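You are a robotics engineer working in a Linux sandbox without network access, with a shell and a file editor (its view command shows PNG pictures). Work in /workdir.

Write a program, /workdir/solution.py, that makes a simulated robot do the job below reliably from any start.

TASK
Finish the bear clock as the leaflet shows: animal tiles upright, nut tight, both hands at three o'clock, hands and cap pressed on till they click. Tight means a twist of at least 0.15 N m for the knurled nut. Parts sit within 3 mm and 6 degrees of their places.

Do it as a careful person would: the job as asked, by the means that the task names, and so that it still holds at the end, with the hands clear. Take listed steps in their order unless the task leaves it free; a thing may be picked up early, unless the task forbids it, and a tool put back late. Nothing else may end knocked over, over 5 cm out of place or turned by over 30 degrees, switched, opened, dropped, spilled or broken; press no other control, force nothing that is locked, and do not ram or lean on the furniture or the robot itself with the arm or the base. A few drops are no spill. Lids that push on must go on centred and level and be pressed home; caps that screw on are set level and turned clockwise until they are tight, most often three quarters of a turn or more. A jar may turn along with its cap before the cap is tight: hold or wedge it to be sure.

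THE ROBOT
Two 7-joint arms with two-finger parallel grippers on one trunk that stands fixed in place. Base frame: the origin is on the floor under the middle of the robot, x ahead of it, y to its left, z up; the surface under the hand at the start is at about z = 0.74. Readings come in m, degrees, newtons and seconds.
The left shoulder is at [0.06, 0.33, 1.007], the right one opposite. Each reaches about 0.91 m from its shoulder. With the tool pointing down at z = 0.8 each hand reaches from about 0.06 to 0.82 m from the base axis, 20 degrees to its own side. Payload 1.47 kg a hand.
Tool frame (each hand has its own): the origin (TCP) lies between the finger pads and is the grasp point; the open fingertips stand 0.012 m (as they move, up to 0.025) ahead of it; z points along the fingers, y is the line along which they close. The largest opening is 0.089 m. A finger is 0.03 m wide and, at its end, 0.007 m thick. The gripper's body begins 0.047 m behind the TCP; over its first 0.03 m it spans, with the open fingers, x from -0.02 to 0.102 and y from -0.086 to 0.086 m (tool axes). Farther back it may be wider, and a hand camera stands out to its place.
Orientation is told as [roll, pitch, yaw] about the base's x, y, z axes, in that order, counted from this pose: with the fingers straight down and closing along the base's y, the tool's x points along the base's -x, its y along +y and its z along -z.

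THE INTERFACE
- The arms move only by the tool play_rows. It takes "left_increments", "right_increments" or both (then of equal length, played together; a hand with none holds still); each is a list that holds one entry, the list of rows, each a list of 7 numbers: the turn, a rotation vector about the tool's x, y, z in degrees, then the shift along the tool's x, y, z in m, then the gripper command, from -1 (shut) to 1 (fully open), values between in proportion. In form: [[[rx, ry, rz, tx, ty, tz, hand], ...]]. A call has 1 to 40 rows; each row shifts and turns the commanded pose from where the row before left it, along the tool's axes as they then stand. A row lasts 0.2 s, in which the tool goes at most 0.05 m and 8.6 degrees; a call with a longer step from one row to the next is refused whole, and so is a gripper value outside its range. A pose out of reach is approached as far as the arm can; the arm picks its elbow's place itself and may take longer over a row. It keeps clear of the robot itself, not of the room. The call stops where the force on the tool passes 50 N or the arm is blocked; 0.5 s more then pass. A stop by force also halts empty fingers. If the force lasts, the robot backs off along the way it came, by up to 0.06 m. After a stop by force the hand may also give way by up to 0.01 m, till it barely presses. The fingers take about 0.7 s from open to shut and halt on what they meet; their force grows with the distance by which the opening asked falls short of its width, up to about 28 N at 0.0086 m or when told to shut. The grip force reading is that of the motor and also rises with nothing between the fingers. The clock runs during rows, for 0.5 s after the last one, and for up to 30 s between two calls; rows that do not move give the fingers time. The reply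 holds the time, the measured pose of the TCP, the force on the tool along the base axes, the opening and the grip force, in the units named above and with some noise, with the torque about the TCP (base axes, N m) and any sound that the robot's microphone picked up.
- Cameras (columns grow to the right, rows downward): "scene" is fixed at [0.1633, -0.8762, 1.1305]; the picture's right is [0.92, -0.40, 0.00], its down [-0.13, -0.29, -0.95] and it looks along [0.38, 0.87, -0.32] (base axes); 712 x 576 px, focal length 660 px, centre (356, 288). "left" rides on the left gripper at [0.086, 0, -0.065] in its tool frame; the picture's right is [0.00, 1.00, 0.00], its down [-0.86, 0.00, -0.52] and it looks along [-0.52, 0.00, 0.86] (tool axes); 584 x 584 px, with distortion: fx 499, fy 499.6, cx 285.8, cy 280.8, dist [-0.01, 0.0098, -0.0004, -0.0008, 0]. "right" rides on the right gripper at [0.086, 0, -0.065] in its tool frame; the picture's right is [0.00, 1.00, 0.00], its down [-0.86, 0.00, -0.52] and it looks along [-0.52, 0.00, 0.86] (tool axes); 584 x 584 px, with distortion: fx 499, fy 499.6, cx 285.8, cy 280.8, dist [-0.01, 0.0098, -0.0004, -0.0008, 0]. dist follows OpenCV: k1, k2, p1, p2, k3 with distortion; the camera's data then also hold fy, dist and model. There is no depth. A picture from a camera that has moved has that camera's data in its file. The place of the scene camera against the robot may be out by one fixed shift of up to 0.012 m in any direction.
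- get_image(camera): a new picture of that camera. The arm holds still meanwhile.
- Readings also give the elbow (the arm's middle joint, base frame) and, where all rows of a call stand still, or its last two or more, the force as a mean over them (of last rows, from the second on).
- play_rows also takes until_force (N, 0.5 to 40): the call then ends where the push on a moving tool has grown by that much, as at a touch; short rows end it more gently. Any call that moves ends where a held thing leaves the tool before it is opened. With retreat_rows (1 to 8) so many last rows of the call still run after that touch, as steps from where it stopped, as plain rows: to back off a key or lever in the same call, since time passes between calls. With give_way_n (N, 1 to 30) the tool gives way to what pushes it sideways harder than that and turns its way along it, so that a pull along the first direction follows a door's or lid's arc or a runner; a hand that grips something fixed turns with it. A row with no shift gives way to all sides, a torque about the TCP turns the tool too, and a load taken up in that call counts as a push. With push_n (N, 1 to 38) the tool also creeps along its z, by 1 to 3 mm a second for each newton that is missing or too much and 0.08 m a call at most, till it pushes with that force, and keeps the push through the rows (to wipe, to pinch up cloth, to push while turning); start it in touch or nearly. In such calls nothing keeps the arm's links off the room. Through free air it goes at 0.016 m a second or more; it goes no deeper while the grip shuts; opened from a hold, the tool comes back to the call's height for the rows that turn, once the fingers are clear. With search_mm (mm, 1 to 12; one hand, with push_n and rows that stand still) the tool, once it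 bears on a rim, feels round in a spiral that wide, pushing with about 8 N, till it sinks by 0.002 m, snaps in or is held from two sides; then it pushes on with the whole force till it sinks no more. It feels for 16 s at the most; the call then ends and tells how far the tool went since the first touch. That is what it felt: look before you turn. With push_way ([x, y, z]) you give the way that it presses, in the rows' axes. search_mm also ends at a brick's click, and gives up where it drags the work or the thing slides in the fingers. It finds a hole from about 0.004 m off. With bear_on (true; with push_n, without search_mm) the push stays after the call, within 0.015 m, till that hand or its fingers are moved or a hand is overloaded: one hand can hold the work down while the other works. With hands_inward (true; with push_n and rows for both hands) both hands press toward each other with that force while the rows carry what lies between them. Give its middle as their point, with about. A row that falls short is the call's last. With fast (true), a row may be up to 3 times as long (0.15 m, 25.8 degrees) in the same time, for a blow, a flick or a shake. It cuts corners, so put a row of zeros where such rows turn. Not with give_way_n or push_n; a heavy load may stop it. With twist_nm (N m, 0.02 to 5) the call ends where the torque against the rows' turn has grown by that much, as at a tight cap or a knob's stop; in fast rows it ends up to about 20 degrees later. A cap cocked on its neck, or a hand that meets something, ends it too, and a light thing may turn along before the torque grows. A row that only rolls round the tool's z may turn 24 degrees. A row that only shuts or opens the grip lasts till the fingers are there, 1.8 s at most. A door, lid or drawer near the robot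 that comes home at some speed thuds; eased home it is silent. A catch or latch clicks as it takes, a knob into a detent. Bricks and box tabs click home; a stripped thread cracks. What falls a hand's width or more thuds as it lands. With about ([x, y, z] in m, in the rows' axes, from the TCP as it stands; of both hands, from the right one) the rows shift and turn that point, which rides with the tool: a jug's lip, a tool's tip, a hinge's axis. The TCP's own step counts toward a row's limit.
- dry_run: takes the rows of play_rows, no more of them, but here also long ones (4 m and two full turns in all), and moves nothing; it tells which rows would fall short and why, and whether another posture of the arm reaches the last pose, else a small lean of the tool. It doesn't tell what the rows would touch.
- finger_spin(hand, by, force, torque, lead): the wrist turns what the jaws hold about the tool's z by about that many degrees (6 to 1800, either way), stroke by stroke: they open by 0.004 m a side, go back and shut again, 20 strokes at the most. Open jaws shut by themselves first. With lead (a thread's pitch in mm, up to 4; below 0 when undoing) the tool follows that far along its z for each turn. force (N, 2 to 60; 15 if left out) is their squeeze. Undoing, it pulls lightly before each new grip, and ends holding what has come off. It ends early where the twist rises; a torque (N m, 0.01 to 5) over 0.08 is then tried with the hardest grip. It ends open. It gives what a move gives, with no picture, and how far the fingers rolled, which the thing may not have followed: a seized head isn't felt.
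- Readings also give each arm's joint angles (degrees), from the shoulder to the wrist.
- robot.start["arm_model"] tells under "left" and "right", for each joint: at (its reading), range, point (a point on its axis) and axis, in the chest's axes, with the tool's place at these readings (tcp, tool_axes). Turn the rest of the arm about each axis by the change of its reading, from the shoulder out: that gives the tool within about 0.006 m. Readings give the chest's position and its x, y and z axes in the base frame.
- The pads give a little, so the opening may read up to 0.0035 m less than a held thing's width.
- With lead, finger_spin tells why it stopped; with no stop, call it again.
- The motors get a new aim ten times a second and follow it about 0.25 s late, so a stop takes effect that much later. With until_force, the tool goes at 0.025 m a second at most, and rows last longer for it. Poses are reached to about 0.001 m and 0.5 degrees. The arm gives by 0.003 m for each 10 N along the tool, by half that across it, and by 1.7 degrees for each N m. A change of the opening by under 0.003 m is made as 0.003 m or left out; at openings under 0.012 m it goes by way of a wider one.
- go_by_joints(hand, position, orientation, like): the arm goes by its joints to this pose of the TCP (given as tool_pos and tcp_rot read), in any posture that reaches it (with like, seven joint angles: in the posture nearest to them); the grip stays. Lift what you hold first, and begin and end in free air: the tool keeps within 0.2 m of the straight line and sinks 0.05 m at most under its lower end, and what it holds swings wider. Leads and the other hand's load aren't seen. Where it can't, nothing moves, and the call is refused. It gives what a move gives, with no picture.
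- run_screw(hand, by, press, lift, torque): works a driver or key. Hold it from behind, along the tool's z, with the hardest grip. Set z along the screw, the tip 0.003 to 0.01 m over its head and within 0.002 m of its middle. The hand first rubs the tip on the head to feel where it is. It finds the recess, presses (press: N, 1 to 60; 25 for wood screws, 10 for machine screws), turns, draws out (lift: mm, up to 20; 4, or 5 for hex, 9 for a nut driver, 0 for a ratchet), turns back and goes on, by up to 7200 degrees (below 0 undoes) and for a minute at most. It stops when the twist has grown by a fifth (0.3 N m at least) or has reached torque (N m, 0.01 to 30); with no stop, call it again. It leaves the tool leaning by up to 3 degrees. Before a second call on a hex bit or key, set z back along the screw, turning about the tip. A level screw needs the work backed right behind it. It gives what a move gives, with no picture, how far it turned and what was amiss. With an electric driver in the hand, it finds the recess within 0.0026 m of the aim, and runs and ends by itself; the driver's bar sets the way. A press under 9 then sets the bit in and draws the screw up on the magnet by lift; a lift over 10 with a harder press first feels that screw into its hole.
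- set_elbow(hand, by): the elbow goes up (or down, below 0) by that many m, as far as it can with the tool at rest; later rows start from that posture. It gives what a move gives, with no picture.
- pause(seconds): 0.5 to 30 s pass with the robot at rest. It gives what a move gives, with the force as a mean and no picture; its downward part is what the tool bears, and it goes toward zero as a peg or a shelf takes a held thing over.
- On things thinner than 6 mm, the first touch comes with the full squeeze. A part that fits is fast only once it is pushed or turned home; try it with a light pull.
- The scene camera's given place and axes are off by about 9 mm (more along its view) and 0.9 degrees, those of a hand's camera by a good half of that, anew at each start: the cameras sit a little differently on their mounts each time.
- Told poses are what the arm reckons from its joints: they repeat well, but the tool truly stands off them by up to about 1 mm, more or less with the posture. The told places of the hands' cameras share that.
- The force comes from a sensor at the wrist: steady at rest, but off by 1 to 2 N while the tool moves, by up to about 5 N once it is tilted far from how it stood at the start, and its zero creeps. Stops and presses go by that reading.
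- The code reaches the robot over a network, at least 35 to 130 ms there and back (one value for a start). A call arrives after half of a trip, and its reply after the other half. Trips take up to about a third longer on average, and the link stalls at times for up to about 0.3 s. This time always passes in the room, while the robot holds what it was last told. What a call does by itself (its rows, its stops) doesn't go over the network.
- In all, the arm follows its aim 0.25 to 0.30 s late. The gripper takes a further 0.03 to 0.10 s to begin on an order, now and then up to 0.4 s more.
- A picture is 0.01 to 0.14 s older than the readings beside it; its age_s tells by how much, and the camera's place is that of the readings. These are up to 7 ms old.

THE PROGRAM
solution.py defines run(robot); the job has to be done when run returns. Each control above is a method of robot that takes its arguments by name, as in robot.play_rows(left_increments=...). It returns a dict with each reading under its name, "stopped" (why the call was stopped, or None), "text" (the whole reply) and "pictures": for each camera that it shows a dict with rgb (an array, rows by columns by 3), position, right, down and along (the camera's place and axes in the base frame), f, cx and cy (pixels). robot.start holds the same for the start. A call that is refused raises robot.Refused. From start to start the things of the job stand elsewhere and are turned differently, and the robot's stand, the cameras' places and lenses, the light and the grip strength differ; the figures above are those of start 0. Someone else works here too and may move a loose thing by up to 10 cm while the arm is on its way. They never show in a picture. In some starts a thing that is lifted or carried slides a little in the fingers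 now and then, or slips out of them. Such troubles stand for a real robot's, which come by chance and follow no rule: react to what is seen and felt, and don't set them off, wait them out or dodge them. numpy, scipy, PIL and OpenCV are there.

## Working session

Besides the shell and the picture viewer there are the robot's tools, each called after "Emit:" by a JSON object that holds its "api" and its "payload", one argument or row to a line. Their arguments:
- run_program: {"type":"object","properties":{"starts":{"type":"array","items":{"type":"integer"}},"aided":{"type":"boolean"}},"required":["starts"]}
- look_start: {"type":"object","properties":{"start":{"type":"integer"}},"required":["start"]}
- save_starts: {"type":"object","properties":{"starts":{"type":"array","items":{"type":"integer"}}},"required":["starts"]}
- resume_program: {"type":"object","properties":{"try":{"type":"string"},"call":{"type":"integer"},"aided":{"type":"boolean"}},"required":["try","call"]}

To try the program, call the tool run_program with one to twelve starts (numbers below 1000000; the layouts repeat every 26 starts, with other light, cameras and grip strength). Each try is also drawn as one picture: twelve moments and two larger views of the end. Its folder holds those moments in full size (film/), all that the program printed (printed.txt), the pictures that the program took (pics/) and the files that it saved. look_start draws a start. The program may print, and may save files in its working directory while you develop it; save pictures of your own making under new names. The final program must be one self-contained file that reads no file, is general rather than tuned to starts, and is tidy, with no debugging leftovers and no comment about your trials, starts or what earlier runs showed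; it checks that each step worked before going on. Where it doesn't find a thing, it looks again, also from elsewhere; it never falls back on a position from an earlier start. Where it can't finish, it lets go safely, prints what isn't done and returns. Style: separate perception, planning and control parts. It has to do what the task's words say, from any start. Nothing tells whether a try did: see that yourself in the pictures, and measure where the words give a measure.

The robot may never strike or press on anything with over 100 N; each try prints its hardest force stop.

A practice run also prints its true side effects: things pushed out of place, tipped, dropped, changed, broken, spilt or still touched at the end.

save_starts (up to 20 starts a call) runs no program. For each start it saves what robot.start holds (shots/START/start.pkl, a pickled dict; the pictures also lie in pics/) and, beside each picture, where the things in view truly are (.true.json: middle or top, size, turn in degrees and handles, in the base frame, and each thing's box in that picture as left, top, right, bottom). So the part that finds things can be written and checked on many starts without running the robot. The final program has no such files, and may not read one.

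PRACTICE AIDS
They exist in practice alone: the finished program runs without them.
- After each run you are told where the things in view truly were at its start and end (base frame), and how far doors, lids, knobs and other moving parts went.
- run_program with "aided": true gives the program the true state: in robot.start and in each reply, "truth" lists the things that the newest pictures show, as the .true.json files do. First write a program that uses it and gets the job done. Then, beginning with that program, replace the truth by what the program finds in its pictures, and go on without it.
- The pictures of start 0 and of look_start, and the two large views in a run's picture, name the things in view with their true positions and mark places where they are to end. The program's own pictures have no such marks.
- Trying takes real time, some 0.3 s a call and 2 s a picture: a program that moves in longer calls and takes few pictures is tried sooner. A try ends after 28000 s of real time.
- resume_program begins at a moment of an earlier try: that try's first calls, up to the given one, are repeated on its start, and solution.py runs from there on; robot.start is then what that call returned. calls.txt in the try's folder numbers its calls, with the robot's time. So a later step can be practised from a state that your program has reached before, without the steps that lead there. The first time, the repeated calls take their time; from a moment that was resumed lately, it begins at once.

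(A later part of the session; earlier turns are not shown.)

```bash
cd /workdir; cat dev/src/40_control.py dev/src/50_task.py
```

```text
# ======================================================================================
# Control: one arm
# ======================================================================================

FINGERS_DOWN = np.diag([-1.0, 1.0, -1.0])        # the tool's axes when roll, pitch and yaw read zero
MOST_ROWS = 40
ARM_GIVE = 0.0007                                # m that the aim runs ahead of the tool for each newton of push


class Link:
    """The robot and its latest readings."""

    def __init__(self, robot):
        self.robot = robot
        self.readings = robot.start

    def call(self, control, **arguments):
        try:
            self.readings = getattr(self.robot, control)(**arguments)
        except self.robot.Refused as refusal:
            raise Trouble(f"{control} was refused: {refusal}") from refusal
        return self.readings

    def picture(self, camera):
        return self.robot.get_image(camera=camera)["pictures"][camera]


class Arm:
    """One arm with its gripper and camera. `aim` is the pose that its rows have commanded so far."""

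    def __init__(self, link, name):
        self.link, self.name = link, name
        start = link.robot.start
        side = 1 if name == "left" else -1
        self.chain = Kinematics(start["arm_model"][name], frame(start["chest position"], np.transpose(start["chest axes"])))
        self.rest, self.keep_out = rest_pose(side), rest_space(-side)
        self.mount = np.eye(4)
        self.aim = self.pose
        self.jaw = self.opening
        self.load = None                         # a sighting, in the tool's frame, of what the fingers hold

    def reading(self, name):
        return np.array(self.link.readings[f"{self.name}_{name}"], float)

    @property
    def pose(self):
        return frame(self.reading("tool_pos"), turn("xyz", self.reading("tcp_rot")) @ FINGERS_DOWN)

    @property
    def opening(self):
        return float(self.reading("width"))

    def look(self):
        return View(self.link.picture(self.name), self.mount, self.pose, self.opening)

    def play(self, poses, **options):
        """Run through the poses, one per row. Tells why the rows ended early, or None."""
        grip = float(np.clip(2 * self.jaw / FULL_OPENING - 1, -1, 1))
        for first in range(0, len(poses), MOST_ROWS):
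            path = [self.aim, *poses[first:first + MOST_ROWS]]
            steps = [inverse(a) @ b for a, b in zip(path, path[1:])]
            rows = [[*np.round(Rotation.from_matrix(step[:3, :3]).as_rotvec(degrees=True), 5).tolist(),
                     *np.round(step[:3, 3], 7).tolist(), grip] for step in steps]
            stopped = self.link.call("play_rows", **{f"{self.name}_increments": [rows]}, **options)["stopped"]
            self.aim = path[-1]
            if stopped or "push_n" in options:
                self.aim = self.pose
                return stopped
        return None

    def follow(self, poses):
        """Run through poses in free air."""
        stopped = self.play(poses)
        if stopped:
            raise Trouble(f"the {self.name} arm stopped on its way: {stopped}")
        goal = poses[-1]
        astray = np.linalg.norm(self.pose[:3, 3] - goal[:3, 3]) > 0.002 or angle_between(self.pose, goal) > 1.2
        self.aim = between(goal, self.pose, 1.0 if astray else 0.2)

    def glide(self, goal):
        """Move a short, straight way through free air, and come to rest."""
        self.follow([*paced(self.aim, goal), goal])

    def rise(self, height):
        self.glide(shifted(self.aim, z=height))

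    def lower(self, goal, force, stride=0.002):
        """Go to the goal until something pushes back. Tells how far above the goal the tool has stayed."""
        stopped = self.play(paced(self.aim, goal, stride, 2.0), until_force=force)
        if stopped and "left the tool" in stopped:
            raise Trouble("it slipped out of the fingers")
        if stopped:
            self.aim = shifted(goal, z=self.pose[2, 3] - goal[2, 3])
        return self.pose[2, 3] - goal[2, 3]

    def press(self, forces):
        """Push straight down with each force in turn until something clicks, and lift off. Tells whether it did."""
        start = self.aim
        for force in forces:
            self.play([self.aim] * 5, push_n=force, push_way=(-start[2, :3]).tolist())
            clicked = any(sound in str(self.link.readings.get("heard")) for sound in ("snap", "click"))
            if clicked:
                break
        self.glide(shifted(start, z=0.025 + ARM_GIVE * force))
        return clicked

    def set_jaw(self, opening):
        if abs(opening - self.jaw) > MM:
            self.jaw = opening
            self.play([self.aim])

    def swing(self, posture):
        """Go by the joints to a posture."""
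        pose = self.chain.forward(np.array([posture]))[0][0]
        angles = Rotation.from_matrix(pose[:3, :3] @ FINGERS_DOWN).as_euler("xyz", degrees=True)
        stopped = self.link.call("go_by_joints", hand=self.name, position=pose[:3, 3].tolist(),
                                 orientation=angles.tolist(), like=np.asarray(posture).tolist())["stopped"]
        self.aim = self.pose if stopped else pose
        if stopped:
            raise Trouble(f"the {self.name} arm stopped on its way: {stopped}")

    def raise_elbow(self):
        """Go to the place of rest with the elbow upright and the wrist rolled as it is."""
        posture = self.chain.inverse(np.array([self.rest]))[0][0]
        self.swing([*posture[:6], np.clip(self.reading("joint angles")[6], -150, 150)])


# ======================================================================================
# Control: the job
# ======================================================================================

TIGHT_TWIST = 0.25                               # N m; the task asks for 0.15
THREAD_PITCH = 1.25                              # mm


class Job:
    def __init__(self, robot):
        self.link = Link(robot)
        self.arms = [Arm(self.link, name) for name in ("left", "right")]
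        self.scene = Scene(flat_pose(0.64, 0, TABLE_Z + CLOCK_HEIGHT, 0))
        self.at_work = None
        self.last_seen = {}

    # ---- Getting about ----------------------------------------------------------------

    def travel(self, arm, goal, load=()):
        if self.at_work not in (None, arm):
            self.travel(self.at_work, self.at_work.rest)
        self.at_work = arm
        obstacles = [*self.scene.obstacles(), arm.keep_out]
        route = plan_route(arm.chain, arm.aim, goal, max(arm.opening, arm.jaw), obstacles, load)
        if route is None:
            raise Trouble(f"there is no clear way for the {arm.name} arm")
        for posture in route:
            arm.swing(posture)

    def view_of(self, arm, target, distance, heading=0, tilt=28):
        """A picture of the target, or None where the arm can find no place to look from."""
        pose = plan_viewpoint(arm.chain, [*self.scene.obstacles(), arm.keep_out], target, distance, heading, tilt)
        if pose is None:
            return None
        arm.set_jaw(FULL_OPENING)
        self.travel(arm, pose)
        return arm.look()

    # ---- Finding things ---------------------------------------------------------------

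    def calibrate_camera(self, arm):
        """Find the clock and how this arm's camera sits, from views all round."""
        shots = []
        for distance, heading, tilt in ((0.42, 0, 28), (0.30, 115, 5), (0.28, 0, 10), (0.30, -115, 5),
                                        (0.36, -50, 20), (0.36, 50, 20), (0.45, 0, 10)):
            view = self.view_of(arm, self.scene.clock[:3, 3], distance, heading, tilt)
            rough = spot_clock(view) if view else None
            clock = None if rough is None else fit_clock(view, rough, [], rough=True)
            if clock is None:
                continue
            shots.append((view.told, inverse(view.pose) @ clock))
            self.scene.clock = flat_pose(*clock[:2, 3], TABLE_Z + CLOCK_HEIGHT, yaw_of(clock))
            if len(shots) >= 4:
                mount, clock, error = calibrate(shots)
                if error < 0.0012:
                    arm.mount, self.scene.clock = mount, clock
                    return
                del shots[0]
        raise Trouble(f"the {arm.name} camera did not find the clock")

    def note_parts(self, view):
        """Bring the list of loose parts up to date from a picture."""
        scene = self.scene
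        x, y = scene.clock[:2, 3]
        solid = [*scene.furniture()[1:], *scene.clock_body()]

        def bare(points):
            return (distance_to(solid, points) > 0.003) & ~hidden_by(scene.furniture()[-1:], view.eye, points) & \
                (distance_to(solid, toward_eye(view, points, scene.clock[2, 3])) > 0.002)

        found = find_parts(view, (x - ROOM_BEHIND, x + ROOM_AHEAD), (y - ROOM_RIGHT, y + ROOM_LEFT), bare)
        for old in scene.loose:
            if any(gap_between(old.pose, new.pose) < 0.015 for new in found):
                continue
            around = apply(old.pose, at_height(circle(old.kind.radius + 0.004, 12), 0.005))
            if view.sees(around).all() and bare(around).all() and view.pixels_per_metre(around[0]) > 1200:
                old = fit_part(view, old.kind, old.pose, RESTING)
                if old.quality < 0.5:
                    continue
            found.append(old)
        scene.loose = found

    def survey(self, arm):
        """Views over the arm's side of the table."""
        side = np.sign(arm.rest[1, 3])
        targets = [(-0.17, 0.16 * side), (0.14, 0.32 * side), (-0.10, 0.38 * side)]
        views = [self.view_of(arm, self.scene.clock[:3, 3] + (*target, -CLOCK_HEIGHT), 0.36) for target in targets]
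        return [view for view in views if view]

    def prepare(self):
        views = []
        for arm in self.arms:
            arm.raise_elbow()
        for arm in self.arms[::-1]:
            self.calibrate_camera(arm)
            views += self.survey(arm)
        self.scene.leaflet = find_leaflet(views, self.scene.clock)
        for view in views:
            self.note_parts(view)

    def lacking(self, kind):
        """How many parts of a kind are neither in their places nor known to lie about."""
        placed = sum(step.kind is kind for step in self.scene.done)
        return sum(step.kind is kind for step in LEAFLET_STEPS) - placed - sum(part.kind is kind for part in self.scene.loose)

    def search(self, kind):
        """Look for a missing part: first where one was last, then over the whole table."""
        x, y = self.scene.clock[:2, 3]
        last = self.last_seen.get(kind, (x - 0.2, y))
        sweep = sorted(((x + ahead, y + aside) for ahead in (-0.27, -0.05, 0.2) for aside in (-0.42, -0.21, 0, 0.21, 0.45)),
                       key=lambda spot: np.hypot(*np.subtract(spot, last)))
        for spot, distance, heading in [(last, 0.26, 0), (last, 0.32, 70), (last, 0.32, -70), *((spot, 0.36, 0) for spot in sweep)]:
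            if self.lacking(kind) <= 0:
                return
            arm = self.at_work if abs(spot[1]) < 0.15 else self.arms[int(spot[1] < 0)]
            view = self.view_of(arm, (*spot, TABLE_Z), distance, heading, 22)
            if view:
                self.note_parts(view)

    # ---- Handling a part --------------------------------------------------------------

    def pick(self, plan):
        """Take a part from the table."""
        arm, kind = plan.arm, plan.part.kind
        self.last_seen[kind] = plan.part.pose[:2, 3]
        opening = jaw_opening(kind, plan.grasp)
        arm.set_jaw(opening)
        self.travel(arm, shifted(plan.part.pose @ plan.grasp, z=HOVER))
        self.scene.loose = [other for other in self.scene.loose if other is not plan.part]
        view = arm.look()
        self.note_parts(view)
        part = next((p for p in self.scene.loose if p.kind is kind and gap_between(p.pose, plan.part.pose) < 0.005), None)
        part = part or fit_part(view, kind, plan.part.pose, RESTING, reach=0.002)
        pose = nearest_twin(kind, part.pose, plan.part.pose)
        if part.quality < 0.5 or angle_between(pose, plan.part.pose) > 10:
            raise Trouble("it no longer lies as it did")
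        pose = flat_pose(*pose[:2, 3], TABLE_Z, yaw_of(pose))
        self.scene.loose = [other for other in self.scene.loose if other is not part]
        grasp = pose @ plan.grasp
        arm.glide(shifted(grasp, z=0.018))
        if arm.lower(grasp, 5, stride=0.005) > 0.002:
            raise Trouble("the fingers met something on their way down")
        arm.set_jaw(0)
        if not kind.width - 0.0035 < arm.opening < opening - JAW_PLAY + 0.002:
            raise Trouble(f"the fingers closed to {arm.opening / MM:.0f} mm")
        arm.load = Sighting(kind, centred_between_pads(kind, inverse(arm.pose) @ pose), 1.0)

    def carry(self, arm, goal):
        """Bring the held part to a pose, and take a picture there that tells how it sits in the fingers."""
        kind, held, _ = arm.load
        goal, load = goal @ inverse(held), load_points(kind, held)
        way = plan_carry(arm.chain, arm.aim, goal, arm.opening, [*self.scene.obstacles(), arm.keep_out], load)
        if way:
            arm.follow(way)
        else:
            _log("   BY JOINTS")
            arm.rise(0.03)
            self.travel(arm, goal, load)

    def check_load(self, arm):
        """A picture, from which the part's place in the fingers is brought up to date."""
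        view = arm.look()
        part = fit_held(view, arm.load.kind, arm.load.pose)
        if part.quality < 0.4:
            raise Trouble("it is not seen in the fingers")
        arm.load = part
        return view

    def let_go(self, arm):
        arm.load = None
        arm.set_jaw(min(arm.opening + JAW_PLAY, FULL_OPENING))
        arm.rise(HOVER)

    def put_down(self, arm, target):
        """Lay the held part on the table."""
        kind = arm.load.kind
        self.last_seen[kind] = target[:2, 3]
        self.carry(arm, shifted(target, z=0.02))
        self.check_load(arm)
        arm.lower(shifted(target, z=-0.002) @ inverse(arm.load.pose), 3)
        self.let_go(arm)
        self.scene.loose.append(Sighting(kind, target, 0.0))
        self.note_parts(arm.look())

    def free_hand(self):
        """After a trouble: lay down what is still held, and take the open fingers clear."""
        arm = self.at_work
        if arm.load:
            kind = arm.load.kind
            self.last_seen[kind] = arm.pose[:2, 3]
            if arm.opening > 0.005:
                part = arm.pose @ arm.load.pose
                spot = free_spot(self.scene, kind, (self.scene.clock[0, 3] - 0.2, part[1, 3]))
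                try:
                    return self.put_down(arm, flat_pose(*spot, yaw_of(part)))
                except Trouble:
                    self.last_seen[kind] = arm.pose[:2, 3]
            arm.look()
        self.let_go(arm)

    # ---- Putting a part in its place --------------------------------------------------

    def sight_clock(self, view, blockers=()):
        """Bring the clock's pose up to date from a picture taken close over it."""
        blockers = [*self.scene.on_clock(), *blockers]
        clock = fit_clock(view, self.scene.clock, blockers)
        if clock is None:
            clock = fit_clock(view, self.scene.clock, blockers, rough=True)
        if clock is None:
            raise Trouble("the clock is not where it was")
        self.scene.clock = flat_pose(*clock[:2, 3], self.scene.clock[2, 3], yaw_of(clock))
        return clock

    def insert(self, arm, seat):
        """Lower the held part into its seat, which is given in the clock's frame."""
        kind, grasped, _ = arm.load
        entry = (0 if kind.shape == "tile" else SPINDLE_HEIGHT) - seat[2, 3]
        hover = entry + (0.014 if kind.shape == "tile" else 0.009)
        slack = {"tile": 0.0025, "rosette": 0.003, "nut": 0.008, "hand": 0.004, "cap": 0.003}[kind.shape]
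        self.carry(arm, shifted(self.scene.clock @ seat, z=hover))
        for offset in ((0, 0), (0, 0), *circle(0.001, 6)):
            view = self.check_load(arm)
            held = arm.load.pose
            if np.linalg.norm(held[:3, 3] - grasped[:3, 3]) > 0.0025 or angle_between(held, grasped) > 6:
                raise Trouble("it has slid in the fingers")
            self.sight_clock(view, part_boxes(kind, view.tool @ held))
            goal = shifted(self.scene.clock @ seat @ inverse(held), *offset)
            arm.glide(shifted(goal, z=entry + 0.003))
            short = arm.lower(shifted(goal, z=-0.001), 4) - 0.001
            _log("   SHORT", kind.name, round(short * 1e3, 1), "off", _d(goal, arm.pose), "M", arm.reading("moment"))
            if short < slack:
                return
            arm.glide(shifted(goal, z=hover))
        raise Trouble(f"it stays {short / MM:.1f} mm above its place")

    def tighten(self, arm):
        arm.load = None
        for _ in range(5):
            reply = self.link.call("finger_spin", hand=arm.name, by=1800, force=15, torque=TIGHT_TWIST, lead=THREAD_PITCH)
            arm.aim, arm.jaw = arm.pose, arm.opening
            if "torque" in str(reply["stopped"]):
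                return
        raise Trouble("it does not get tight")

    def is_seated(self, view, kind, seat):
        seat = self.sight_clock(view, part_boxes(kind, self.scene.clock @ seat)) @ seat
        turns = np.arange(0, kind.symmetry, 10) if kind is NUT else (0,)
        part = max((fit_part(view, kind, seat @ flat_pose(0, 0, 0, yaw), (2, 2, 2, 1, 1, 8)) for yaw in turns), key=lambda p: p.quality)
        _rec(view, "part", kind.name, part.pose, part.quality)
        _log("   SEATED", kind.name, _d(seat, part.pose), round(part.quality, 2))
        turned = angle_between(seat, part.pose) if kind.shape in ("tile", "hand") else 0
        return part.quality > 0.5 and np.linalg.norm(part.pose[:3, 3] - seat[:3, 3]) < 0.0025 and turned < 4

    def confirm(self, arm, kind, seat):
        """Make sure that a part sits in its seat, looking from elsewhere if the first picture leaves a doubt."""
        self.last_seen[kind] = (self.scene.clock @ seat)[:2, 3]
        if self.is_seated(arm.look(), kind, seat):
            return
        for heading in (0, 70):
            view = self.view_of(arm, (self.scene.clock @ seat)[:3, 3], 0.2, heading, 15)
            if view and self.is_seated(view, kind, seat):
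                return
        raise Trouble("it does not sit in its place")

    def press_home(self, arm, kind, tool):
        """Press a hand or the cap on with the fingertips. `tool` is the pose in which the fingers set it on."""
        opening = 0.008 if kind.blade else 0.0
        arm.set_jaw(opening)
        top = shifted(tool, z=kind.height - GRIP_HEIGHT[kind.shape])
        self.travel(arm, shifted(top, z=0.025)) if gap_between(arm.aim, top) > 0.005 else None
        arm.glide(shifted(top, z=0.005))
        arm.lower(shifted(top, z=-0.004), 3)
        if not arm.press((18, 26, 32, 38)):
            print("no click")
        arm.set_jaw(kind.width + JAW_PLAY)

    def seat(self, arm, step, target):
        kind, seat = step.kind, inverse(self.scene.clock) @ target
        self.insert(arm, seat)
        tool = arm.aim
        if kind is NUT:
            self.tighten(arm)
        self.let_go(arm)
        self.confirm(arm, kind, seat)
        if kind.shape in ("hand", "cap"):
            self.press_home(arm, kind, tool)
            self.confirm(arm, kind, seat)
        self.scene.done.append(step)

    def carry_out(self, step):
        for _ in range(8):
            try:
                self.search(step.kind)
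                if self.lacking(step.kind) > 0:
                    break
                plan, seats = plan_step(self.arms, self.scene, step)
                if plan is None:
                    break
                self.pick(plan)
                if seats:
                    return self.seat(plan.arm, step, plan.target)
                self.put_down(plan.arm, plan.target)
            except Trouble as trouble:
                print(f"{step.kind.name}: {trouble}"[:70])
                self.free_hand()
        raise Trouble(f"the {step.kind.name} could not be put in its place")

    def run(self):
        self.prepare()
        for step in LEAFLET_STEPS:
            self.carry_out(step)
        self.view_of(self.at_work, self.scene.clock[:3, 3], 0.28)
        self.travel(self.at_work, self.at_work.rest)


def run(robot):
    try:
        Job(robot).run()
    except Trouble as trouble:
        print("Not done:", trouble)
```

```bash
cd /workdir; cat dev/hook.py dev/build.py dev/common.py dev/v.py dev/x2.py dev/t22.py
```

```text
# ---- dev hook ----
import pickle as _pk, time as _tm, traceback as _tb, builtins as _bi
_LOG = open("log.txt", "w", buffering=1)
_EV = []
_T = [0.0]
np.set_printoptions(precision=2, suppress=True, linewidth=250)
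def _log(*a): _bi.print(f"{_T[0]:6.1f}", *a, file=_LOG)
def print(*a): _bi.print(f"{_T[0]:.0f}", *a); _log("PRINT", *a)
def _d(a, b):
    e = inverse(a) @ b
    return np.r_[e[:3, 3] * 1e3, Rotation.from_matrix(e[:3, :3]).as_rotvec(degrees=True)]
_call = Link.call
_N = [0]
def _c(self, control, **k):
    r = _call(self, control, **k); _T[0] = r["t"]; _N[0] += 1
    h = k.get("hand") or ("left" if "left_increments" in k else "right")
    n = len(k[h + "_increments"][0]) if control == "play_rows" else ""
    o = {a: b for a, b in k.items() if "increments" not in a and a not in ("hand", "position", "orientation", "like", "push_way")}
    x = {a: b for a, b in r.items() if not a.startswith(("left", "right", "chest", "stopped")) and a not in ("t", "text", "truth", "pictures")}
    _log(f"#{_N[0]}", h[0], control[:6], n, o or "", np.array(r[h + "_tool_pos"]) * 1e3, "F", r[h + "_force"], "Mz", r[h + "_moment"][2], "w", r[h + "_width"], "J", np.round(r[h + "_joint angles"]).astype(int), x or "", (r["stopped"] or "")[:150].replace("the force on the tool changed by as much as was asked; the commanded pose now lies on the row's line, as far al", "TOUCH")[:110])
    return r
Link.call = _c
_pic = Link.picture
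def _p(self, camera):
    _N[0] += 1
    return _pic(self, camera)
Link.picture = _p
_look = Arm.look
def _l(self):
    pic = self.link.picture(self.name)
    v = View(pic, self.mount, self.pose, self.opening); v.n = len(_EV)
    pic = dict(pic); pic["rgb"] = cv2.imencode(".png", np.asarray(pic["rgb"]))[1]
    _EV.append(dict(pic=pic, arm=self.name, mount=self.mount, tool=self.pose, opening=self.opening, call=_N[0], fits=[],
                    clock=_JOB[0].scene.clock, leaflet=_JOB[0].scene.leaflet, done=[(s.kind.name, s.seat) for s in _JOB[0].scene.done]))
    _log(f"#{_N[0]} picture {v.n}", self.name, "pose-aim", _d(self.aim, self.pose))
    return v
Arm.look = _l
def _wrap(name, show):
    f = globals()[name]
    def g(*a, **k):
        t = _tm.process_time(); r = f(*a, **k); show(r, _tm.process_time() - t, *a, **k); return r
    globals()[name] = g
def _rec(v, *x): _EV[v.n]["fits"].append(x)
def _sp(r, t, v, *a, **k):
    _log("   parts", f"{t:.1f}s", [f"{s.kind.name[:5]} {s.pose[0,3]*1e3:.1f} {s.pose[1,3]*1e3:.1f} {yaw_of(s.pose):.0f} q{s.quality:.2f}" for s in r])
    for s in r: _rec(v, "part", s.kind.name, s.pose, s.quality)
_wrap("find_parts", _sp)
def _sh(r, t, v, kind, held, *a, **k):
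    _log("   held", kind.name, _d(held, r.pose), f"q{r.quality:.2f} {t:.1f}s"); _rec(v, "held", kind.name, v.tool @ r.pose, r.quality, held)
_wrap("fit_held", _sh)
def _sc(r, t, v, guess, *a, **k):
    _log("   clock", None if r is None else _d(guess, r)); _rec(v, "clock", None, r, 0, guess)
_wrap("fit_clock", _sc)
_wrap("calibrate", lambda r, t, *a: _log("   calib", _d(np.eye(4), r[0]), r[1][:3, 3] * 1e3, round(yaw_of(r[1]), 2), "err", round(r[2] * 1e3, 2)))
_wrap("find_leaflet", lambda r, t, *a: _log("   leaflet", None if r is None else (r[:2, 3] * 1e3, round(yaw_of(r))), f"{t:.1f}s"))
def _ss(r, t, arms, scene, step):
    p = r[0]
    _log("PLAN", step.kind.name, r[1], p and (p.arm.name, p.part.pose[:2, 3] * 1e3, "tilt", round(np.degrees(np.arcsin(p.grasp[2, 0]))), "cost", round(p.cost, 2)), f"{t:.1f}s")
_wrap("plan_step", _ss)
_JOB = []
_init = Job.__init__
def _i(self, robot): _JOB.append(self); _init(self, robot)
Job.__init__ = _i
_run = run
def run(robot):
    try:
        _run(robot)
    except Exception:
        _log(_tb.format_exc()); _bi.print(_tb.format_exc()[-600:])
    _pk.dump(dict(ev=_EV, mounts={a.name: a.mount for a in _JOB[0].arms}), open("ev.pkl", "wb"))
    _bi.print("sim time", _T[0], "calls", _N[0])
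import sys; sys.path.insert(0,'/workdir/dev')
from common import source
s=source()
if 'final' not in sys.argv[1:]:
    for f in sys.argv[1:]: s+='\n'+open(f).read()
    s+=open('/workdir/dev/hook.py').read()
open('/workdir/solution.py','w').write(s); compile(s,'s','exec'); print(len(s.splitlines()),'lines')
import sys,glob,json,pickle,time,os
sys.path.insert(0,'/workdir/dev')
import numpy as np,cv2
from mont import tile
np.set_printoptions(precision=2,suppress=True,linewidth=200)
def source(upto='99'):
    return ''.join(open(f).read() for f in sorted(glob.glob('/workdir/dev/src/*.py')) if os.path.basename(f)[:2]<=upto)
def load(upto='99'):
    import types
    m=types.ModuleType('sol'); sys.modules['sol']=m; open('/tmp/sol_dev.py','w').write(source(upto)); exec(compile(source(upto),'/tmp/sol_dev.py','exec'),m.__dict__); return m
def tool_of(S,read,h):
    return S.frame(read[h+'_tool_pos'],S.Rotation.from_euler('xyz',read[h+'_tcp_rot'],degrees=True).as_matrix()@np.diag([-1.,1,-1]))
def draw(S,im,view,kind,pose,col=(0,255,0),sc=1):
    c=S.joined(*S.part_contours(kind,S.apply(S.inverse(pose),view.eye)))
    for u in view.project(S.apply(pose,c.points)):
        cv2.circle(im,tuple(np.round(((u+.5)*sc-.5)*16).astype(int)),8,col,-1,cv2.LINE_AA,4)
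def kinds(S): return {k.name:k for k in S.TILES+S.FITTINGS}
def events(run):
    if not os.path.isdir(run): run=sorted(glob.glob(f'/workdir/runs/{int(run):03d}_*'))[0]
    return pickle.load(open(run+'/ev.pkl','rb'))
def view_of(S,D,i):
    e=D['ev'][i]; p=dict(e['pic']); p['rgb']=cv2.imdecode(p['rgb'],1)
    return S.View(p,D['mounts'][e['arm']],e['tool'],e['opening'])
def bgr(v,sc=1,gamma=1):
    im=(255*(v.rgb[...,::-1]/255)**gamma).astype(np.uint8).copy()
    return im if sc==1 else cv2.resize(im,None,fx=sc,fy=sc,interpolation=cv2.INTER_CUBIC)
def dots(im,px,col,sc=1):
    for u in px: cv2.circle(im,tuple(np.round(((u+.5)*sc-.5)*16).astype(int)),8,col,-1,cv2.LINE_AA,4)
def delta(S,a,b):
    e=S.inverse(a)@b
    return np.r_[e[:3,3]*1e3,S.Rotation.from_matrix(e[:3,:3]).as_rotvec(degrees=True)]
def crop(im,c,r):
    x,y=np.round(c).astype(int); return cv2.copyMakeBorder(im,r,r,r,r,0)[max(y,0):max(y,0)+2*r,max(x,0):max(x,0)+2*r]
# v.py run scale cols i1 i2 ...   (overlay of recorded fits)
from common import *
S=load('30'); K=kinds(S)
D=events(sys.argv[1]); sc=float(sys.argv[2]); ims=[]
for a in sys.argv[4:]:
    raw=a.endswith('r'); i=int(a.rstrip('r'))
    v=view_of(S,D,i); im=bgr(v,sc,.7)
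    for f in ([] if raw else D['ev'][i]['fits']):
        if f[0]=='clock' and f[2] is not None: dots(im,v.project(S.apply(f[2],S.CLOCK_CONTOUR.points)),(255,0,0),sc)
        elif f[1]: draw(S,im,v,K[f[1]],f[2],sc=sc)
    cv2.putText(im,str(i),(5,20),0,.7,(0,255,255),2); ims.append(im)
cv2.imwrite('out/a.png',tile(ims,int(sys.argv[3])))
def _t(self):
    arm=self.arms[1]; arm.mount=MOUNT; kind=SHORT_HAND
    self.scene.clock=flat_pose(.583,.108,.77,0.2); self.scene.done=list(LEAFLET_STEPS[:15]); step=LEAFLET_STEPS[14]
    def check():
        view = arm.look()
        clock = fit_clock(view, self.scene.clock, self.scene.on_clock())
        part = fit_part(view, kind, clock @ step.seat, (2, 2, 2, 1, 1, 8))
        _rec(view, "part", kind.name, part.pose, part.quality)
        _log("   SEATED", kind.name, _d(clock @ step.seat, part.pose), round(part.quality, 2))
    arm.jaw=0; a=arm.aim
    arm.press(12,4)
    arm.set_jaw(.027)
    arm.glide(shifted(a,z=.03)); check()
    arm.set_jaw(.008)
    arm.glide(shifted(a,z=.012)); arm.look()
    arm.lower(shifted(a,z=.002),3); arm.look()
    for f in (15,22,28,34): arm.press(f,4)
    arm.look()
    arm.glide(shifted(a,z=.03)); arm.set_jaw(.027); check()
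    arm.glide(a); arm.set_jaw(0)
    for k in range(4): arm.play([arm.aim@frame(rotation=turn("z",2))]*2)
    arm.set_jaw(.027); arm.rise(.03); check()
Job.run=_t
MOUNT=np.array([[0.9999897868900409, -0.003896041344887843, -0.0022906281779008918, -0.0013402047561266797], [0.003888149101505855, 0.9999865247195846, -0.0034398656677171314, -0.0002984804662995293], [0.002303999169906153, 0.0034309242320990333, 0.9999914601369047, 0.001256525338288955], [0.0, 0.0, 0.0, 1.0]])
from common import *
S=load('30'); ims=[]
for run in sorted(glob.glob('runs/015*')+glob.glob('runs/012*')):
    D=events(run); V=[view_of(S,D,i) for i in range(14)]; c=D['ev'][14]['clock']; old=D['ev'][14]['leaflet']
    t=time.time(); L=S.find_leaflet(V,c); t=time.time()-t
    print(run,None if L is None else (L[:2,3]*1e3,round(S.yaw_of(L),1)),None if old is None else (old[:2,3]*1e3,round(S.yaw_of(old))),round(t,1))
    for i in (5,12):
        v=V[i]; im=bgr(v)
        q=np.array([(.56*.12,-.21,.12),(0,-.21,0),(0,.21,0),(.56*.12,.21,.12)]); q=np.concatenate([np.linspace(a,b,20) for a,b in zip(q,q[1:])])
        cv2.polylines(im,[v.project(S.apply(L,q)).astype(np.int32)],False,(0,255,0),1)
        ims.append(cv2.resize(im[:330],None,fx=.45,fy=.45,interpolation=cv2.INTER_AREA))
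cv2.imwrite('out/a.png',tile(ims[8:],6))
```

```bash
cd /workdir; grep -ho "'heard': [^}]*" runs/01[2-5]*/log.txt | sort | uniq -c; grep -h "SHORT \(short\|long\|cap\|knur\|ros\)" runs/015*/log.txt | cut -c1-150 | sort -k3,3 -s | head -90
```

```text
     17 'heard': 'snap'
 653.0    SHORT cap 1.4 off [-0.05 -0.2  -1.45 -0.01 -0.12 -0.04] M [0.11 0.17 0.  ]
 108.1    SHORT knurled nut 4.7 off [-0.05  0.12 -4.7   0.18 -0.13  0.08] M [-0.03  0.01  0.02]
 125.0    SHORT knurled nut 4.6 off [-0.3   0.4  -4.59  0.18  0.27  0.1 ] M [-0.02  0.   -0.01]
  99.5    SHORT knurled nut 12.9 off [  0.95  -0.57 -12.92   0.24  -0.05  -0.11] M [ 0.04 -0.04  0.01]
 106.6    SHORT knurled nut 5.2 off [ 0.03 -0.22 -5.21  0.04  0.23 -0.18] M [ 0.04 -0.02 -0.01]
 103.5    SHORT knurled nut 4.8 off [-0.06 -0.1  -4.78  0.07  0.05 -0.06] M [0.03 0.01 0.  ]
 121.6    SHORT knurled nut 4.9 off [-0.14 -0.28 -4.93  0.05 -0.12  0.2 ] M [-0.01  0.01 -0.01]
  98.1    SHORT knurled nut 4.6 off [-0.11  0.32 -4.55  0.04 -0.18 -0.2 ] M [-0.04  0.    0.  ]
 119.2    SHORT knurled nut 5.5 off [ 0.18  0.22 -5.45 -0.1  -0.15  0.1 ] M [ 0.12 -0.09 -0.15]
 102.4    SHORT knurled nut 4.8 off [ 0.24 -0.35 -4.83 -0.04 -0.05 -0.05] M [0.05 0.09 0.01]
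  99.7    SHORT knurled nut 4.6 off [-0.26  0.15 -4.61  0.2  -0.04  0.15] M [0.02 0.07 0.01]
 124.7    SHORT knurled nut 4.7 off [-0.41  0.27 -4.69 -0.13  0.03  0.15] M [ 0.03 -0.06 -0.13]
 171.3    SHORT knurled nut 5.2 off [-0.04 -0.05 -5.25 -0.08 -0.13 -0.26] M [-0.07  0.04  0.01]
 119.9    SHORT knurled nut 4.9 off [-0.18 -0.12 -4.85 -0.17 -0.03 -0.22] M [-0.05 -0.01  0.01]
 601.1    SHORT long hand 1.2 off [ 0.31 -0.26 -1.2  -0.11  0.06  0.2 ] M [0.15 0.13 0.  ]
  82.8    SHORT rosette -0.1 off [-0.71  0.23  0.02 -0.18 -0.17  0.19] M [-0.06  0.01 -0.02]
  76.7    SHORT rosette -0.3 off [ 0.23  0.15  0.32  0.09 -0.08  0.2 ] M [0.01 0.   0.  ]
  76.6    SHORT rosette 0.1 off [ 0.31  0.5  -0.06  0.14  0.06  0.07] M [ 0.   -0.03  0.  ]
  78.9    SHORT rosette 0.2 off [ 0.61 -0.24  0.26  0.11 -0.17 -0.21] M [ 0.01 -0.02  0.04]
  77.3    SHORT rosette -0.0 off [ 0.24 -0.24  0.01 -0.01  0.2  -0.06] M [0.06 0.02 0.  ]
  77.7    SHORT rosette -0.1 off [ 0.39 -0.62  0.06 -0.09 -0.32  0.18] M [-0.05 -0.03 -0.01]
  77.1    SHORT rosette -0.0 off [ 0.28  0.36  0.15 -0.01 -0.01 -0.02] M [ 0.   -0.13 -0.01]
  81.6    SHORT rosette -0.5 off [-0.17 -0.23  0.5   0.   -0.22 -0.13] M [-0.01  0.06  0.02]
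  78.1    SHORT rosette 0.1 off [ 0.45 -0.36 -0.09  0.21 -0.34 -0.12] M [0.07 0.06 0.01]
  78.8    SHORT rosette -0.0 off [ 0.49  0.2   0.1   0.02 -0.21 -0.17] M [-0.01  0.05  0.01]
  76.6    SHORT rosette -0.1 off [ 0.55  0.14  0.09 -0.01 -0.05 -0.05] M [0.   0.07 0.  ]
  79.0    SHORT rosette 1.0 off [-0.64  0.6  -0.97 -0.01 -0.19  0.12] M [ 0.02 -0.05 -0.01]
 533.5    SHORT short hand 1.2 off [ 0.29  0.2  -1.24 -0.12 -0.18 -0.06] M [-0.08 -0.04  0.  ]
 553.1    SHORT short hand 9.7 off [-0.1   0.42 -9.65 -0.02  0.03 -0.02] M [-0.07  0.04 -0.02]
 558.8    SHORT short hand 9.3 off [ 0.16 -0.37 -9.31  0.05 -0.13 -0.01] M [-0.07  0.07 -0.02]
 563.7    SHORT short hand 19.9 off [  0.4    0.01 -19.89   0.02   0.14   0.03] M [-0.06  0.05 -0.02]
 570.1    SHORT short hand -0.0 off [ 0.13  0.07  0.02  0.06 -0.09  0.1 ] M [-0.02  0.15 -0.04]
 617.7    SHORT short hand 10.1 off [ -0.21   0.35 -10.11  -0.15  -0.07  -0.05] M [0.02 0.08 0.01]
 624.4    SHORT short hand 1.1 off [-0.05  0.51 -1.12  0.09  0.18 -0.03] M [-0.01  0.05  0.  ]
 490.2    SHORT short hand 0.6 off [-0.4  -0.09 -0.65  0.03  0.1   0.06] M [ 0.06  0.03 -0.01]
 500.1    SHORT short hand 1.2 off [ 0.07  0.52 -1.18 -0.11 -0.18  0.17] M [-0.02 -0.01 -0.01]
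 504.7    SHORT short hand 10.2 off [  0.75   0.   -10.24  -0.04  -0.28   0.1 ] M [-0.02 -0.14 -0.01]
 510.4    SHORT short hand 10.0 off [ 0.65 -0.09 -9.98 -0.22  0.14 -0.22] M [-0.03 -0.09 -0.01]
 515.8    SHORT short hand 10.4 off [  0.38   0.1  -10.35  -0.18  -0.13  -0.3 ] M [-0.01 -0.14 -0.01]
 521.5    SHORT short hand 10.6 off [  0.69   0.12 -10.57   0.15  -0.01  -0.18] M [-0.03 -0.13  0.  ]
 527.5    SHORT short hand 4.3 off [ 0.16  0.22 -4.25 -0.02  0.09 -0.05] M [ 0.02 -0.08 -0.01]
 533.0    SHORT short hand 10.1 off [  0.55   0.23 -10.13   0.08  -0.2   -0.03] M [ 0.02 -0.12  0.  ]
 537.4    SHORT short hand 20.6 off [  0.64   0.12 -20.56   0.19  -0.13  -0.  ] M [ 0.01 -0.08 -0.01]
 541.6    SHORT short hand 21.0 off [  0.52  -0.02 -21.04  -0.19   0.02  -0.06] M [ 0.01 -0.1   0.  ]
 567.9    SHORT short hand 1.2 off [-0.24 -0.16 -1.16  0.13  0.06  0.33] M [0.01 0.01 0.  ]
 544.3    SHORT short hand 1.0 off [-0.25 -0.25 -0.96  0.17 -0.01 -0.13] M [ 0.09  0.08 -0.01]
 558.1    SHORT short hand 9.7 off [ 0.17 -0.36 -9.75 -0.19 -0.28 -0.13] M [-0.01  0.03  0.01]
 564.0    SHORT short hand 9.6 off [-0.01 -0.13 -9.58 -0.26 -0.03 -0.1 ] M [0.   0.07 0.  ]
 570.0    SHORT short hand 9.6 off [ 0.07  0.43 -9.63 -0.06  0.17 -0.11] M [0.02 0.05 0.  ]
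 576.2    SHORT short hand 0.4 off [ 0.04  0.2  -0.38  0.06 -0.13 -0.19] M [0.07 0.05 0.02]
 566.3    SHORT short hand 9.7 off [-0.08  0.4  -9.74 -0.07  0.03  0.09] M [ 0.07 -0.07  0.  ]
 572.7    SHORT short hand 0.8 off [-0.25  0.37 -0.82 -0.02 -0.2   0.1 ] M [0.1  0.03 0.01]
 594.4    SHORT short hand 1.1 off [-0.31  0.03 -1.06 -0.01  0.08 -0.01] M [-0.17 -0.01  0.01]
 597.5    SHORT short hand 10.4 off [  0.07  -0.23 -10.38  -0.12   0.31   0.11] M [ 0.02 -0.02 -0.01]
 603.2    SHORT short hand 10.1 off [  0.41  -0.51 -10.08   0.08  -0.14  -0.35] M [ 0.02  0.   -0.01]
 607.7    SHORT short hand 20.7 off [  1.34   0.   -20.68   0.02  -0.23  -0.18] M [ 0.    0.01 -0.01]
 614.6    SHORT short hand 0.9 off [ 0.11  0.68 -0.89  0.05  0.13 -0.14] M [ 0.05  0.   -0.01]
```

```bash
cd /workdir; grep -n "PLAN short" -A75 runs/015_start5/log.txt | cut -c1-210 | sed -n '12,76p'
```

```text
355- 518.2 #233 r play_r 11 {'until_force': 3} [464.6   0.5 768. ] F [-0.2, -0.9, 1.2] Mz -0.01 w 0.016 J [ 46  27  -7 116   6  36 -10]  stopped in row 11 (right hand): TOUCHong as 
356- 519.3 #234 r play_r 1  [464.5   0.4 767.9] F [-0.1, -0.9, 0.9] Mz -0.01 w 0.0268 J [ 46  27  -7 116   6  36 -10]  
357- 520.6 #235 r play_r 3  [464.    0.2 813.4] F [0.0, -0.8, 0.9] Mz 0.01 w 0.0268 J [ 47  22  -8 116   4  42  -9]  
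358- 520.6 #236 picture 61 right pose-aim [ 0.15  0.49 -0.32  0.04  0.07 -0.1 ]
359- 520.6    parts 0.8s ['short 464.0 0.9 45 q0.98']
360: 520.6 PLAN short hand True ('left', array([463.99,   0.91]), 'tilt', 0, 'cost', np.float64(0.98)) 0.1s
361- 522.6 #237 l play_r 1  [ 319.9  339.7 1030.3] F [0.5, -0.4, 0.6] Mz -0.01 w 0.0268 J [ -2 -44   0 143   0  81  -2]  
362- 524.8 #238 r go_by_   [ 319.5 -340.  1030. ] F [0.3, -0.7, 0.8] Mz -0.01 w 0.0268 J [ -2 -44   0 143   0  81  -2]  
363- 527.3 #239 l go_by_   [463.8   1.1 813.2] F [0.4, -0.6, 0.5] Mz -0.01 w 0.0268 J [ 38  22   1 116   0  42  84]  
364- 527.3 #240 picture 62 left pose-aim [-0.   -0.27 -0.37 -0.   -0.2  -0.15]
365- 527.3    parts 0.8s ['short 464.5 0.1 45 q0.97']
366- 529.3 #241 l play_r 2  [464.8   0.9 786.1] F [0.4, -0.8, 0.7] Mz -0.01 w 0.0268 J [ 38  25   1 116   0  39  84]  
367- 530.7 #242 l play_r 4 {'until_force': 5} [464.6   0.2 767.9] F [0.5, -0.8, 0.6] Mz -0.01 w 0.0268 J [ 38  27   1 116   0  36  84]  
368- 532.0 #243 l play_r 1  [464.7   0.6 768.3] F [0.4, -0.6, 0.9] Mz -0.01 w 0.016 J [ 39  27   0 116   0  37  85]  
369- 539.0 #244 l play_r 31  [682.1  60.3 855.6] F [0.3, -0.2, 0.5] Mz 0.0 w 0.016 J [ 12  51  20  63 -17  69 -59]  
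370- 539.0 #245 picture 63 left pose-aim [-0.53  0.06 -0.12  0.08 -0.   -0.12]
371- 539.0    held short hand [-1.3  -0.06  0.01 -0.03  0.11 -0.02] q0.95 0.3s
372- 539.0    clock [ 0.64 -1.04  0.13  0.01 -0.06 -0.01]
373- 540.5 #246 l play_r 2  [682.8  57.9 849.6] F [0.4, -0.7, 0.5] Mz 0.0 w 0.016 J [ 12  51  20  63 -17  69 -58]  
374- 544.3 #247 l play_r 16 {'until_force': 4} [683.1  57.6 821.4] F [-1.0, 0.3, 3.9] Mz -0.01 w 0.016 J [ 12  53  20  64 -18  65 -58]  
375- 544.3    SHORT short hand 1.0 off [-0.25 -0.25 -0.96  0.17 -0.01 -0.13] M [ 0.09  0.08 -0.01]
376- 545.4 #248 l play_r 1  [683.   57.5 819.2] F [0.5, -0.6, 0.3] Mz -0.01 w 0.0268 J [ 12  53  20  65 -18  65 -58]  
377- 546.6 #249 l play_r 3  [682.5  57.7 864.5] F [0.3, -0.3, 0.5] Mz 0.0 w 0.0268 J [ 12  50  20  62 -17  70 -59]  
378- 546.6 #250 picture 64 left pose-aim [-0.28  0.28 -0.05  0.13 -0.01 -0.11]
379- 546.6    clock [-0.11 -0.   -0.17  0.01 -0.01 -0.  ]
380- 546.6    SEATED short hand [-0.27  0.35  0.76 -0.08 -0.1   0.37] 0.9
381- 547.9 #251 l play_r 1  [682.6  57.8 864.3] F [0.1, -0.3, 0.1] Mz 0.0 w 0.008 J [ 12  50  20  62 -17  70 -59]  
382- 549.1 #252 l play_r 2  [682.8  57.2 831.7] F [0.5, -0.7, 0.7] Mz 0.0 w 0.008 J [ 12  52  20  64 -17  66 -58]  
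383- 550.4 #253 l play_r 5 {'until_force': 3} [682.6  57.1 828.8] F [0.4, -0.6, 0.8] Mz -0.01 w 0.008 J [ 12  52  20  64 -17  66 -58]  stopped in row 4 (left hand): TOUCHong as th
384- 552.2 #254 l play_r 5 {'push_n': 18} [683.1  57.  828.4] F [-7.1, 3.4, 18.9] Mz 0.0 w 0.0088 J [ 12  53  20  64 -17  66 -58]  
385- 553.9 #255 l play_r 5 {'push_n': 26} [683.8  56.7 827.5] F [-10.5, 5.3, 25.6] Mz -0.01 w 0.0084 J [ 12  53  20  63 -17  66 -59] {'heard': 'snap'} 
386- 555.1 #256 l play_r 3  [681.4  58.  852.9] F [0.4, -0.5, 0.1] Mz 0.0 w 0.0072 J [ 12  51  20  63 -17  69 -59]  
387- 556.4 #257 l play_r 1  [681.5  57.9 853. ] F [0.4, -0.3, 0.6] Mz 0.0 w 0.0272 J [ 12  51  20  63 -17  69 -58]  
388- 556.4 #258 picture 65 left pose-aim [ 0.1 -0.1 -0.1  0.  -0.  -0.5]
389- 556.4    clock [ 0.1   0.11 -0.14  0.01 -0.07 -0.01]
390- 556.4    SEATED short hand [-0.49  0.01 -0.4  -0.13  0.01  0.54] 0.88
391- 556.4 PLAN long hand False ('right', array([ 867.23, -284.12]), 'tilt', 27, 'cost', np.float64(4.17)) 1.8s
392- 561.1 #259 l go_by_   [ 319.6  340.5 1030. ] F [1.0, -0.8, 0.7] Mz 0.0 w 0.0272 J [ -2 -44   0 143   0  81  -2]  
393- 564.1 #260 r go_by_   [ 866.6 -284.5  816.7] F [-0.1, -1.0, 1.0] Mz 0.07 w 0.0268 J [  1  67   0  46  16  43 -32]  
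394- 564.1 #261 picture 66 right pose-aim [-0.07  0.09  0.32  0.04 -0.1  -0.08]
395- 564.1    parts 1.1s []
396- 566.5 #262 r play_r 2  [ 866.8 -285.2  790.4] F [-0.2, -0.9, 1.2] Mz 0.05 w 0.0268 J [  1  70   0  45  16  41 -33]  
397- 568.0 #263 r play_r 4 {'until_force': 5} [ 866.4 -284.9  771.4] F [-0.4, -0.8, 1.0] Mz 0.05 w 0.0268 J [  1  72   0  44  16  40 -33]  
398- 569.0 #264 r play_r 1  [ 866.5 -284.9  771.7] F [-0.2, -0.8, 1.4] Mz 0.05 w 0.0156 J [  1  72   0  44  16  40 -33]  
399- 575.8 #265 r play_r 30  [462.4  -2.6 792.1] F [-0.4, -1.1, 1.1] Mz -0.04 w 0.0156 J [ -7  28  40 125  19  27 -93]  
400- 575.8 #266 picture 67 right pose-aim [-0.33 -0.64 -0.53 -0.02  0.08 -0.12]
401- 575.8    held long hand [-0.59  0.35 -0.18 -0.14 -0.21 -0.03] q0.96 0.2s
402- 579.3 #267 r play_r 11 {'until_force': 3} [462.7  -3.7 771.6] F [-0.5, -1.0, 1.5] Mz -0.06 w 0.0156 J [ -6  31  39 125  18  25 -93]  stopped in row 11 (right hand): TOUCHong as 
403- 580.4 #268 r play_r 1  [462.7  -3.7 771.6] F [-0.5, -1.0, 1.2] Mz -0.04 w 0.0264 J [ -6  31  39 125  18  25 -93]  
404- 581.6 #269 r play_r 3  [462.   -2.9 816.9] F [-0.7, -1.0, 1.2] Mz -0.07 w 0.0264 J [ -9  24  42 125  20  31 -92]  
405- 581.6 #270 picture 68 right pose-aim [ 0.1  -1.   -0.22  0.03  0.04 -0.03]
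406- 581.6    parts 1.1s []
407- 581.6 PLAN long hand True ('left', array([462.47,  -1.93]), 'tilt', 0, 'cost', np.float64(0.73)) 0.1s
408- 585.5 #271 r go_by_   [ 319.7 -339.9 1029.6] F [-0.1, -1.1, 1.1] Mz 0.0 w 0.0264 J [ -2 -44   0 143   0  81  -2]  
409- 587.7 #272 l go_by_   [462.8  -2.5 812.9] F [1.1, -0.6, 0.9] Mz 0.0 w 0.0272 J [ 38  22   1 116  -1  42  -5]  
410- 587.7 #273 picture 69 left pose-aim [ 0.64  0.17  0.04  0.1  -0.   -0.1 ]
411- 587.7    parts 1.2s ['long  462.1 -2.1 -45 q0.99']
412- 590.1 #274 l play_r 2  [462.2  -2.5 786.4] F [0.7, -0.3, 0.8] Mz -0.01 w 0.0272 J [ 38  25   1 116  -1  39  -5]  
413- 591.5 #275 l play_r 4 {'until_force': 5} [462.1  -2.5 767.4] F [0.5, -0.5, 0.5] Mz 0.0 w 0.0272 J [ 38  27   1 116  -1  36  -5]  
414- 592.8 #276 l play_r 1  [462.2  -2.3 768.6] F [0.6, -0.4, 0.6] Mz 0.0 w 0.016 J [ 38  27   1 117  -1  36  -5]  
415- 596.9 #277 l play_r 17  [683.3  59.3 856. ] F [0.6, -0.6, 0.4] Mz 0.0 w 0.016 J [28 50 -8 62  6 68 20]  
416- 596.9 #278 picture 70 left pose-aim [ 0.25 -0.08 -0.2  -0.08 -0.08  0.04]
417- 596.9    held long hand [ 1.3   0.68  0.14 -0.01  0.04 -0.13] q0.97 0.3s
418- 596.9    clock [ 0.13 -0.18 -0.04 -0.03 -0.01  0.02]
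419- 598.5 #279 l play_r 2  [681.5  58.8 849.8] F [0.5, -0.9, 0.8] Mz -0.01 w 0.016 J [28 50 -8 63  7 67 20]  
```

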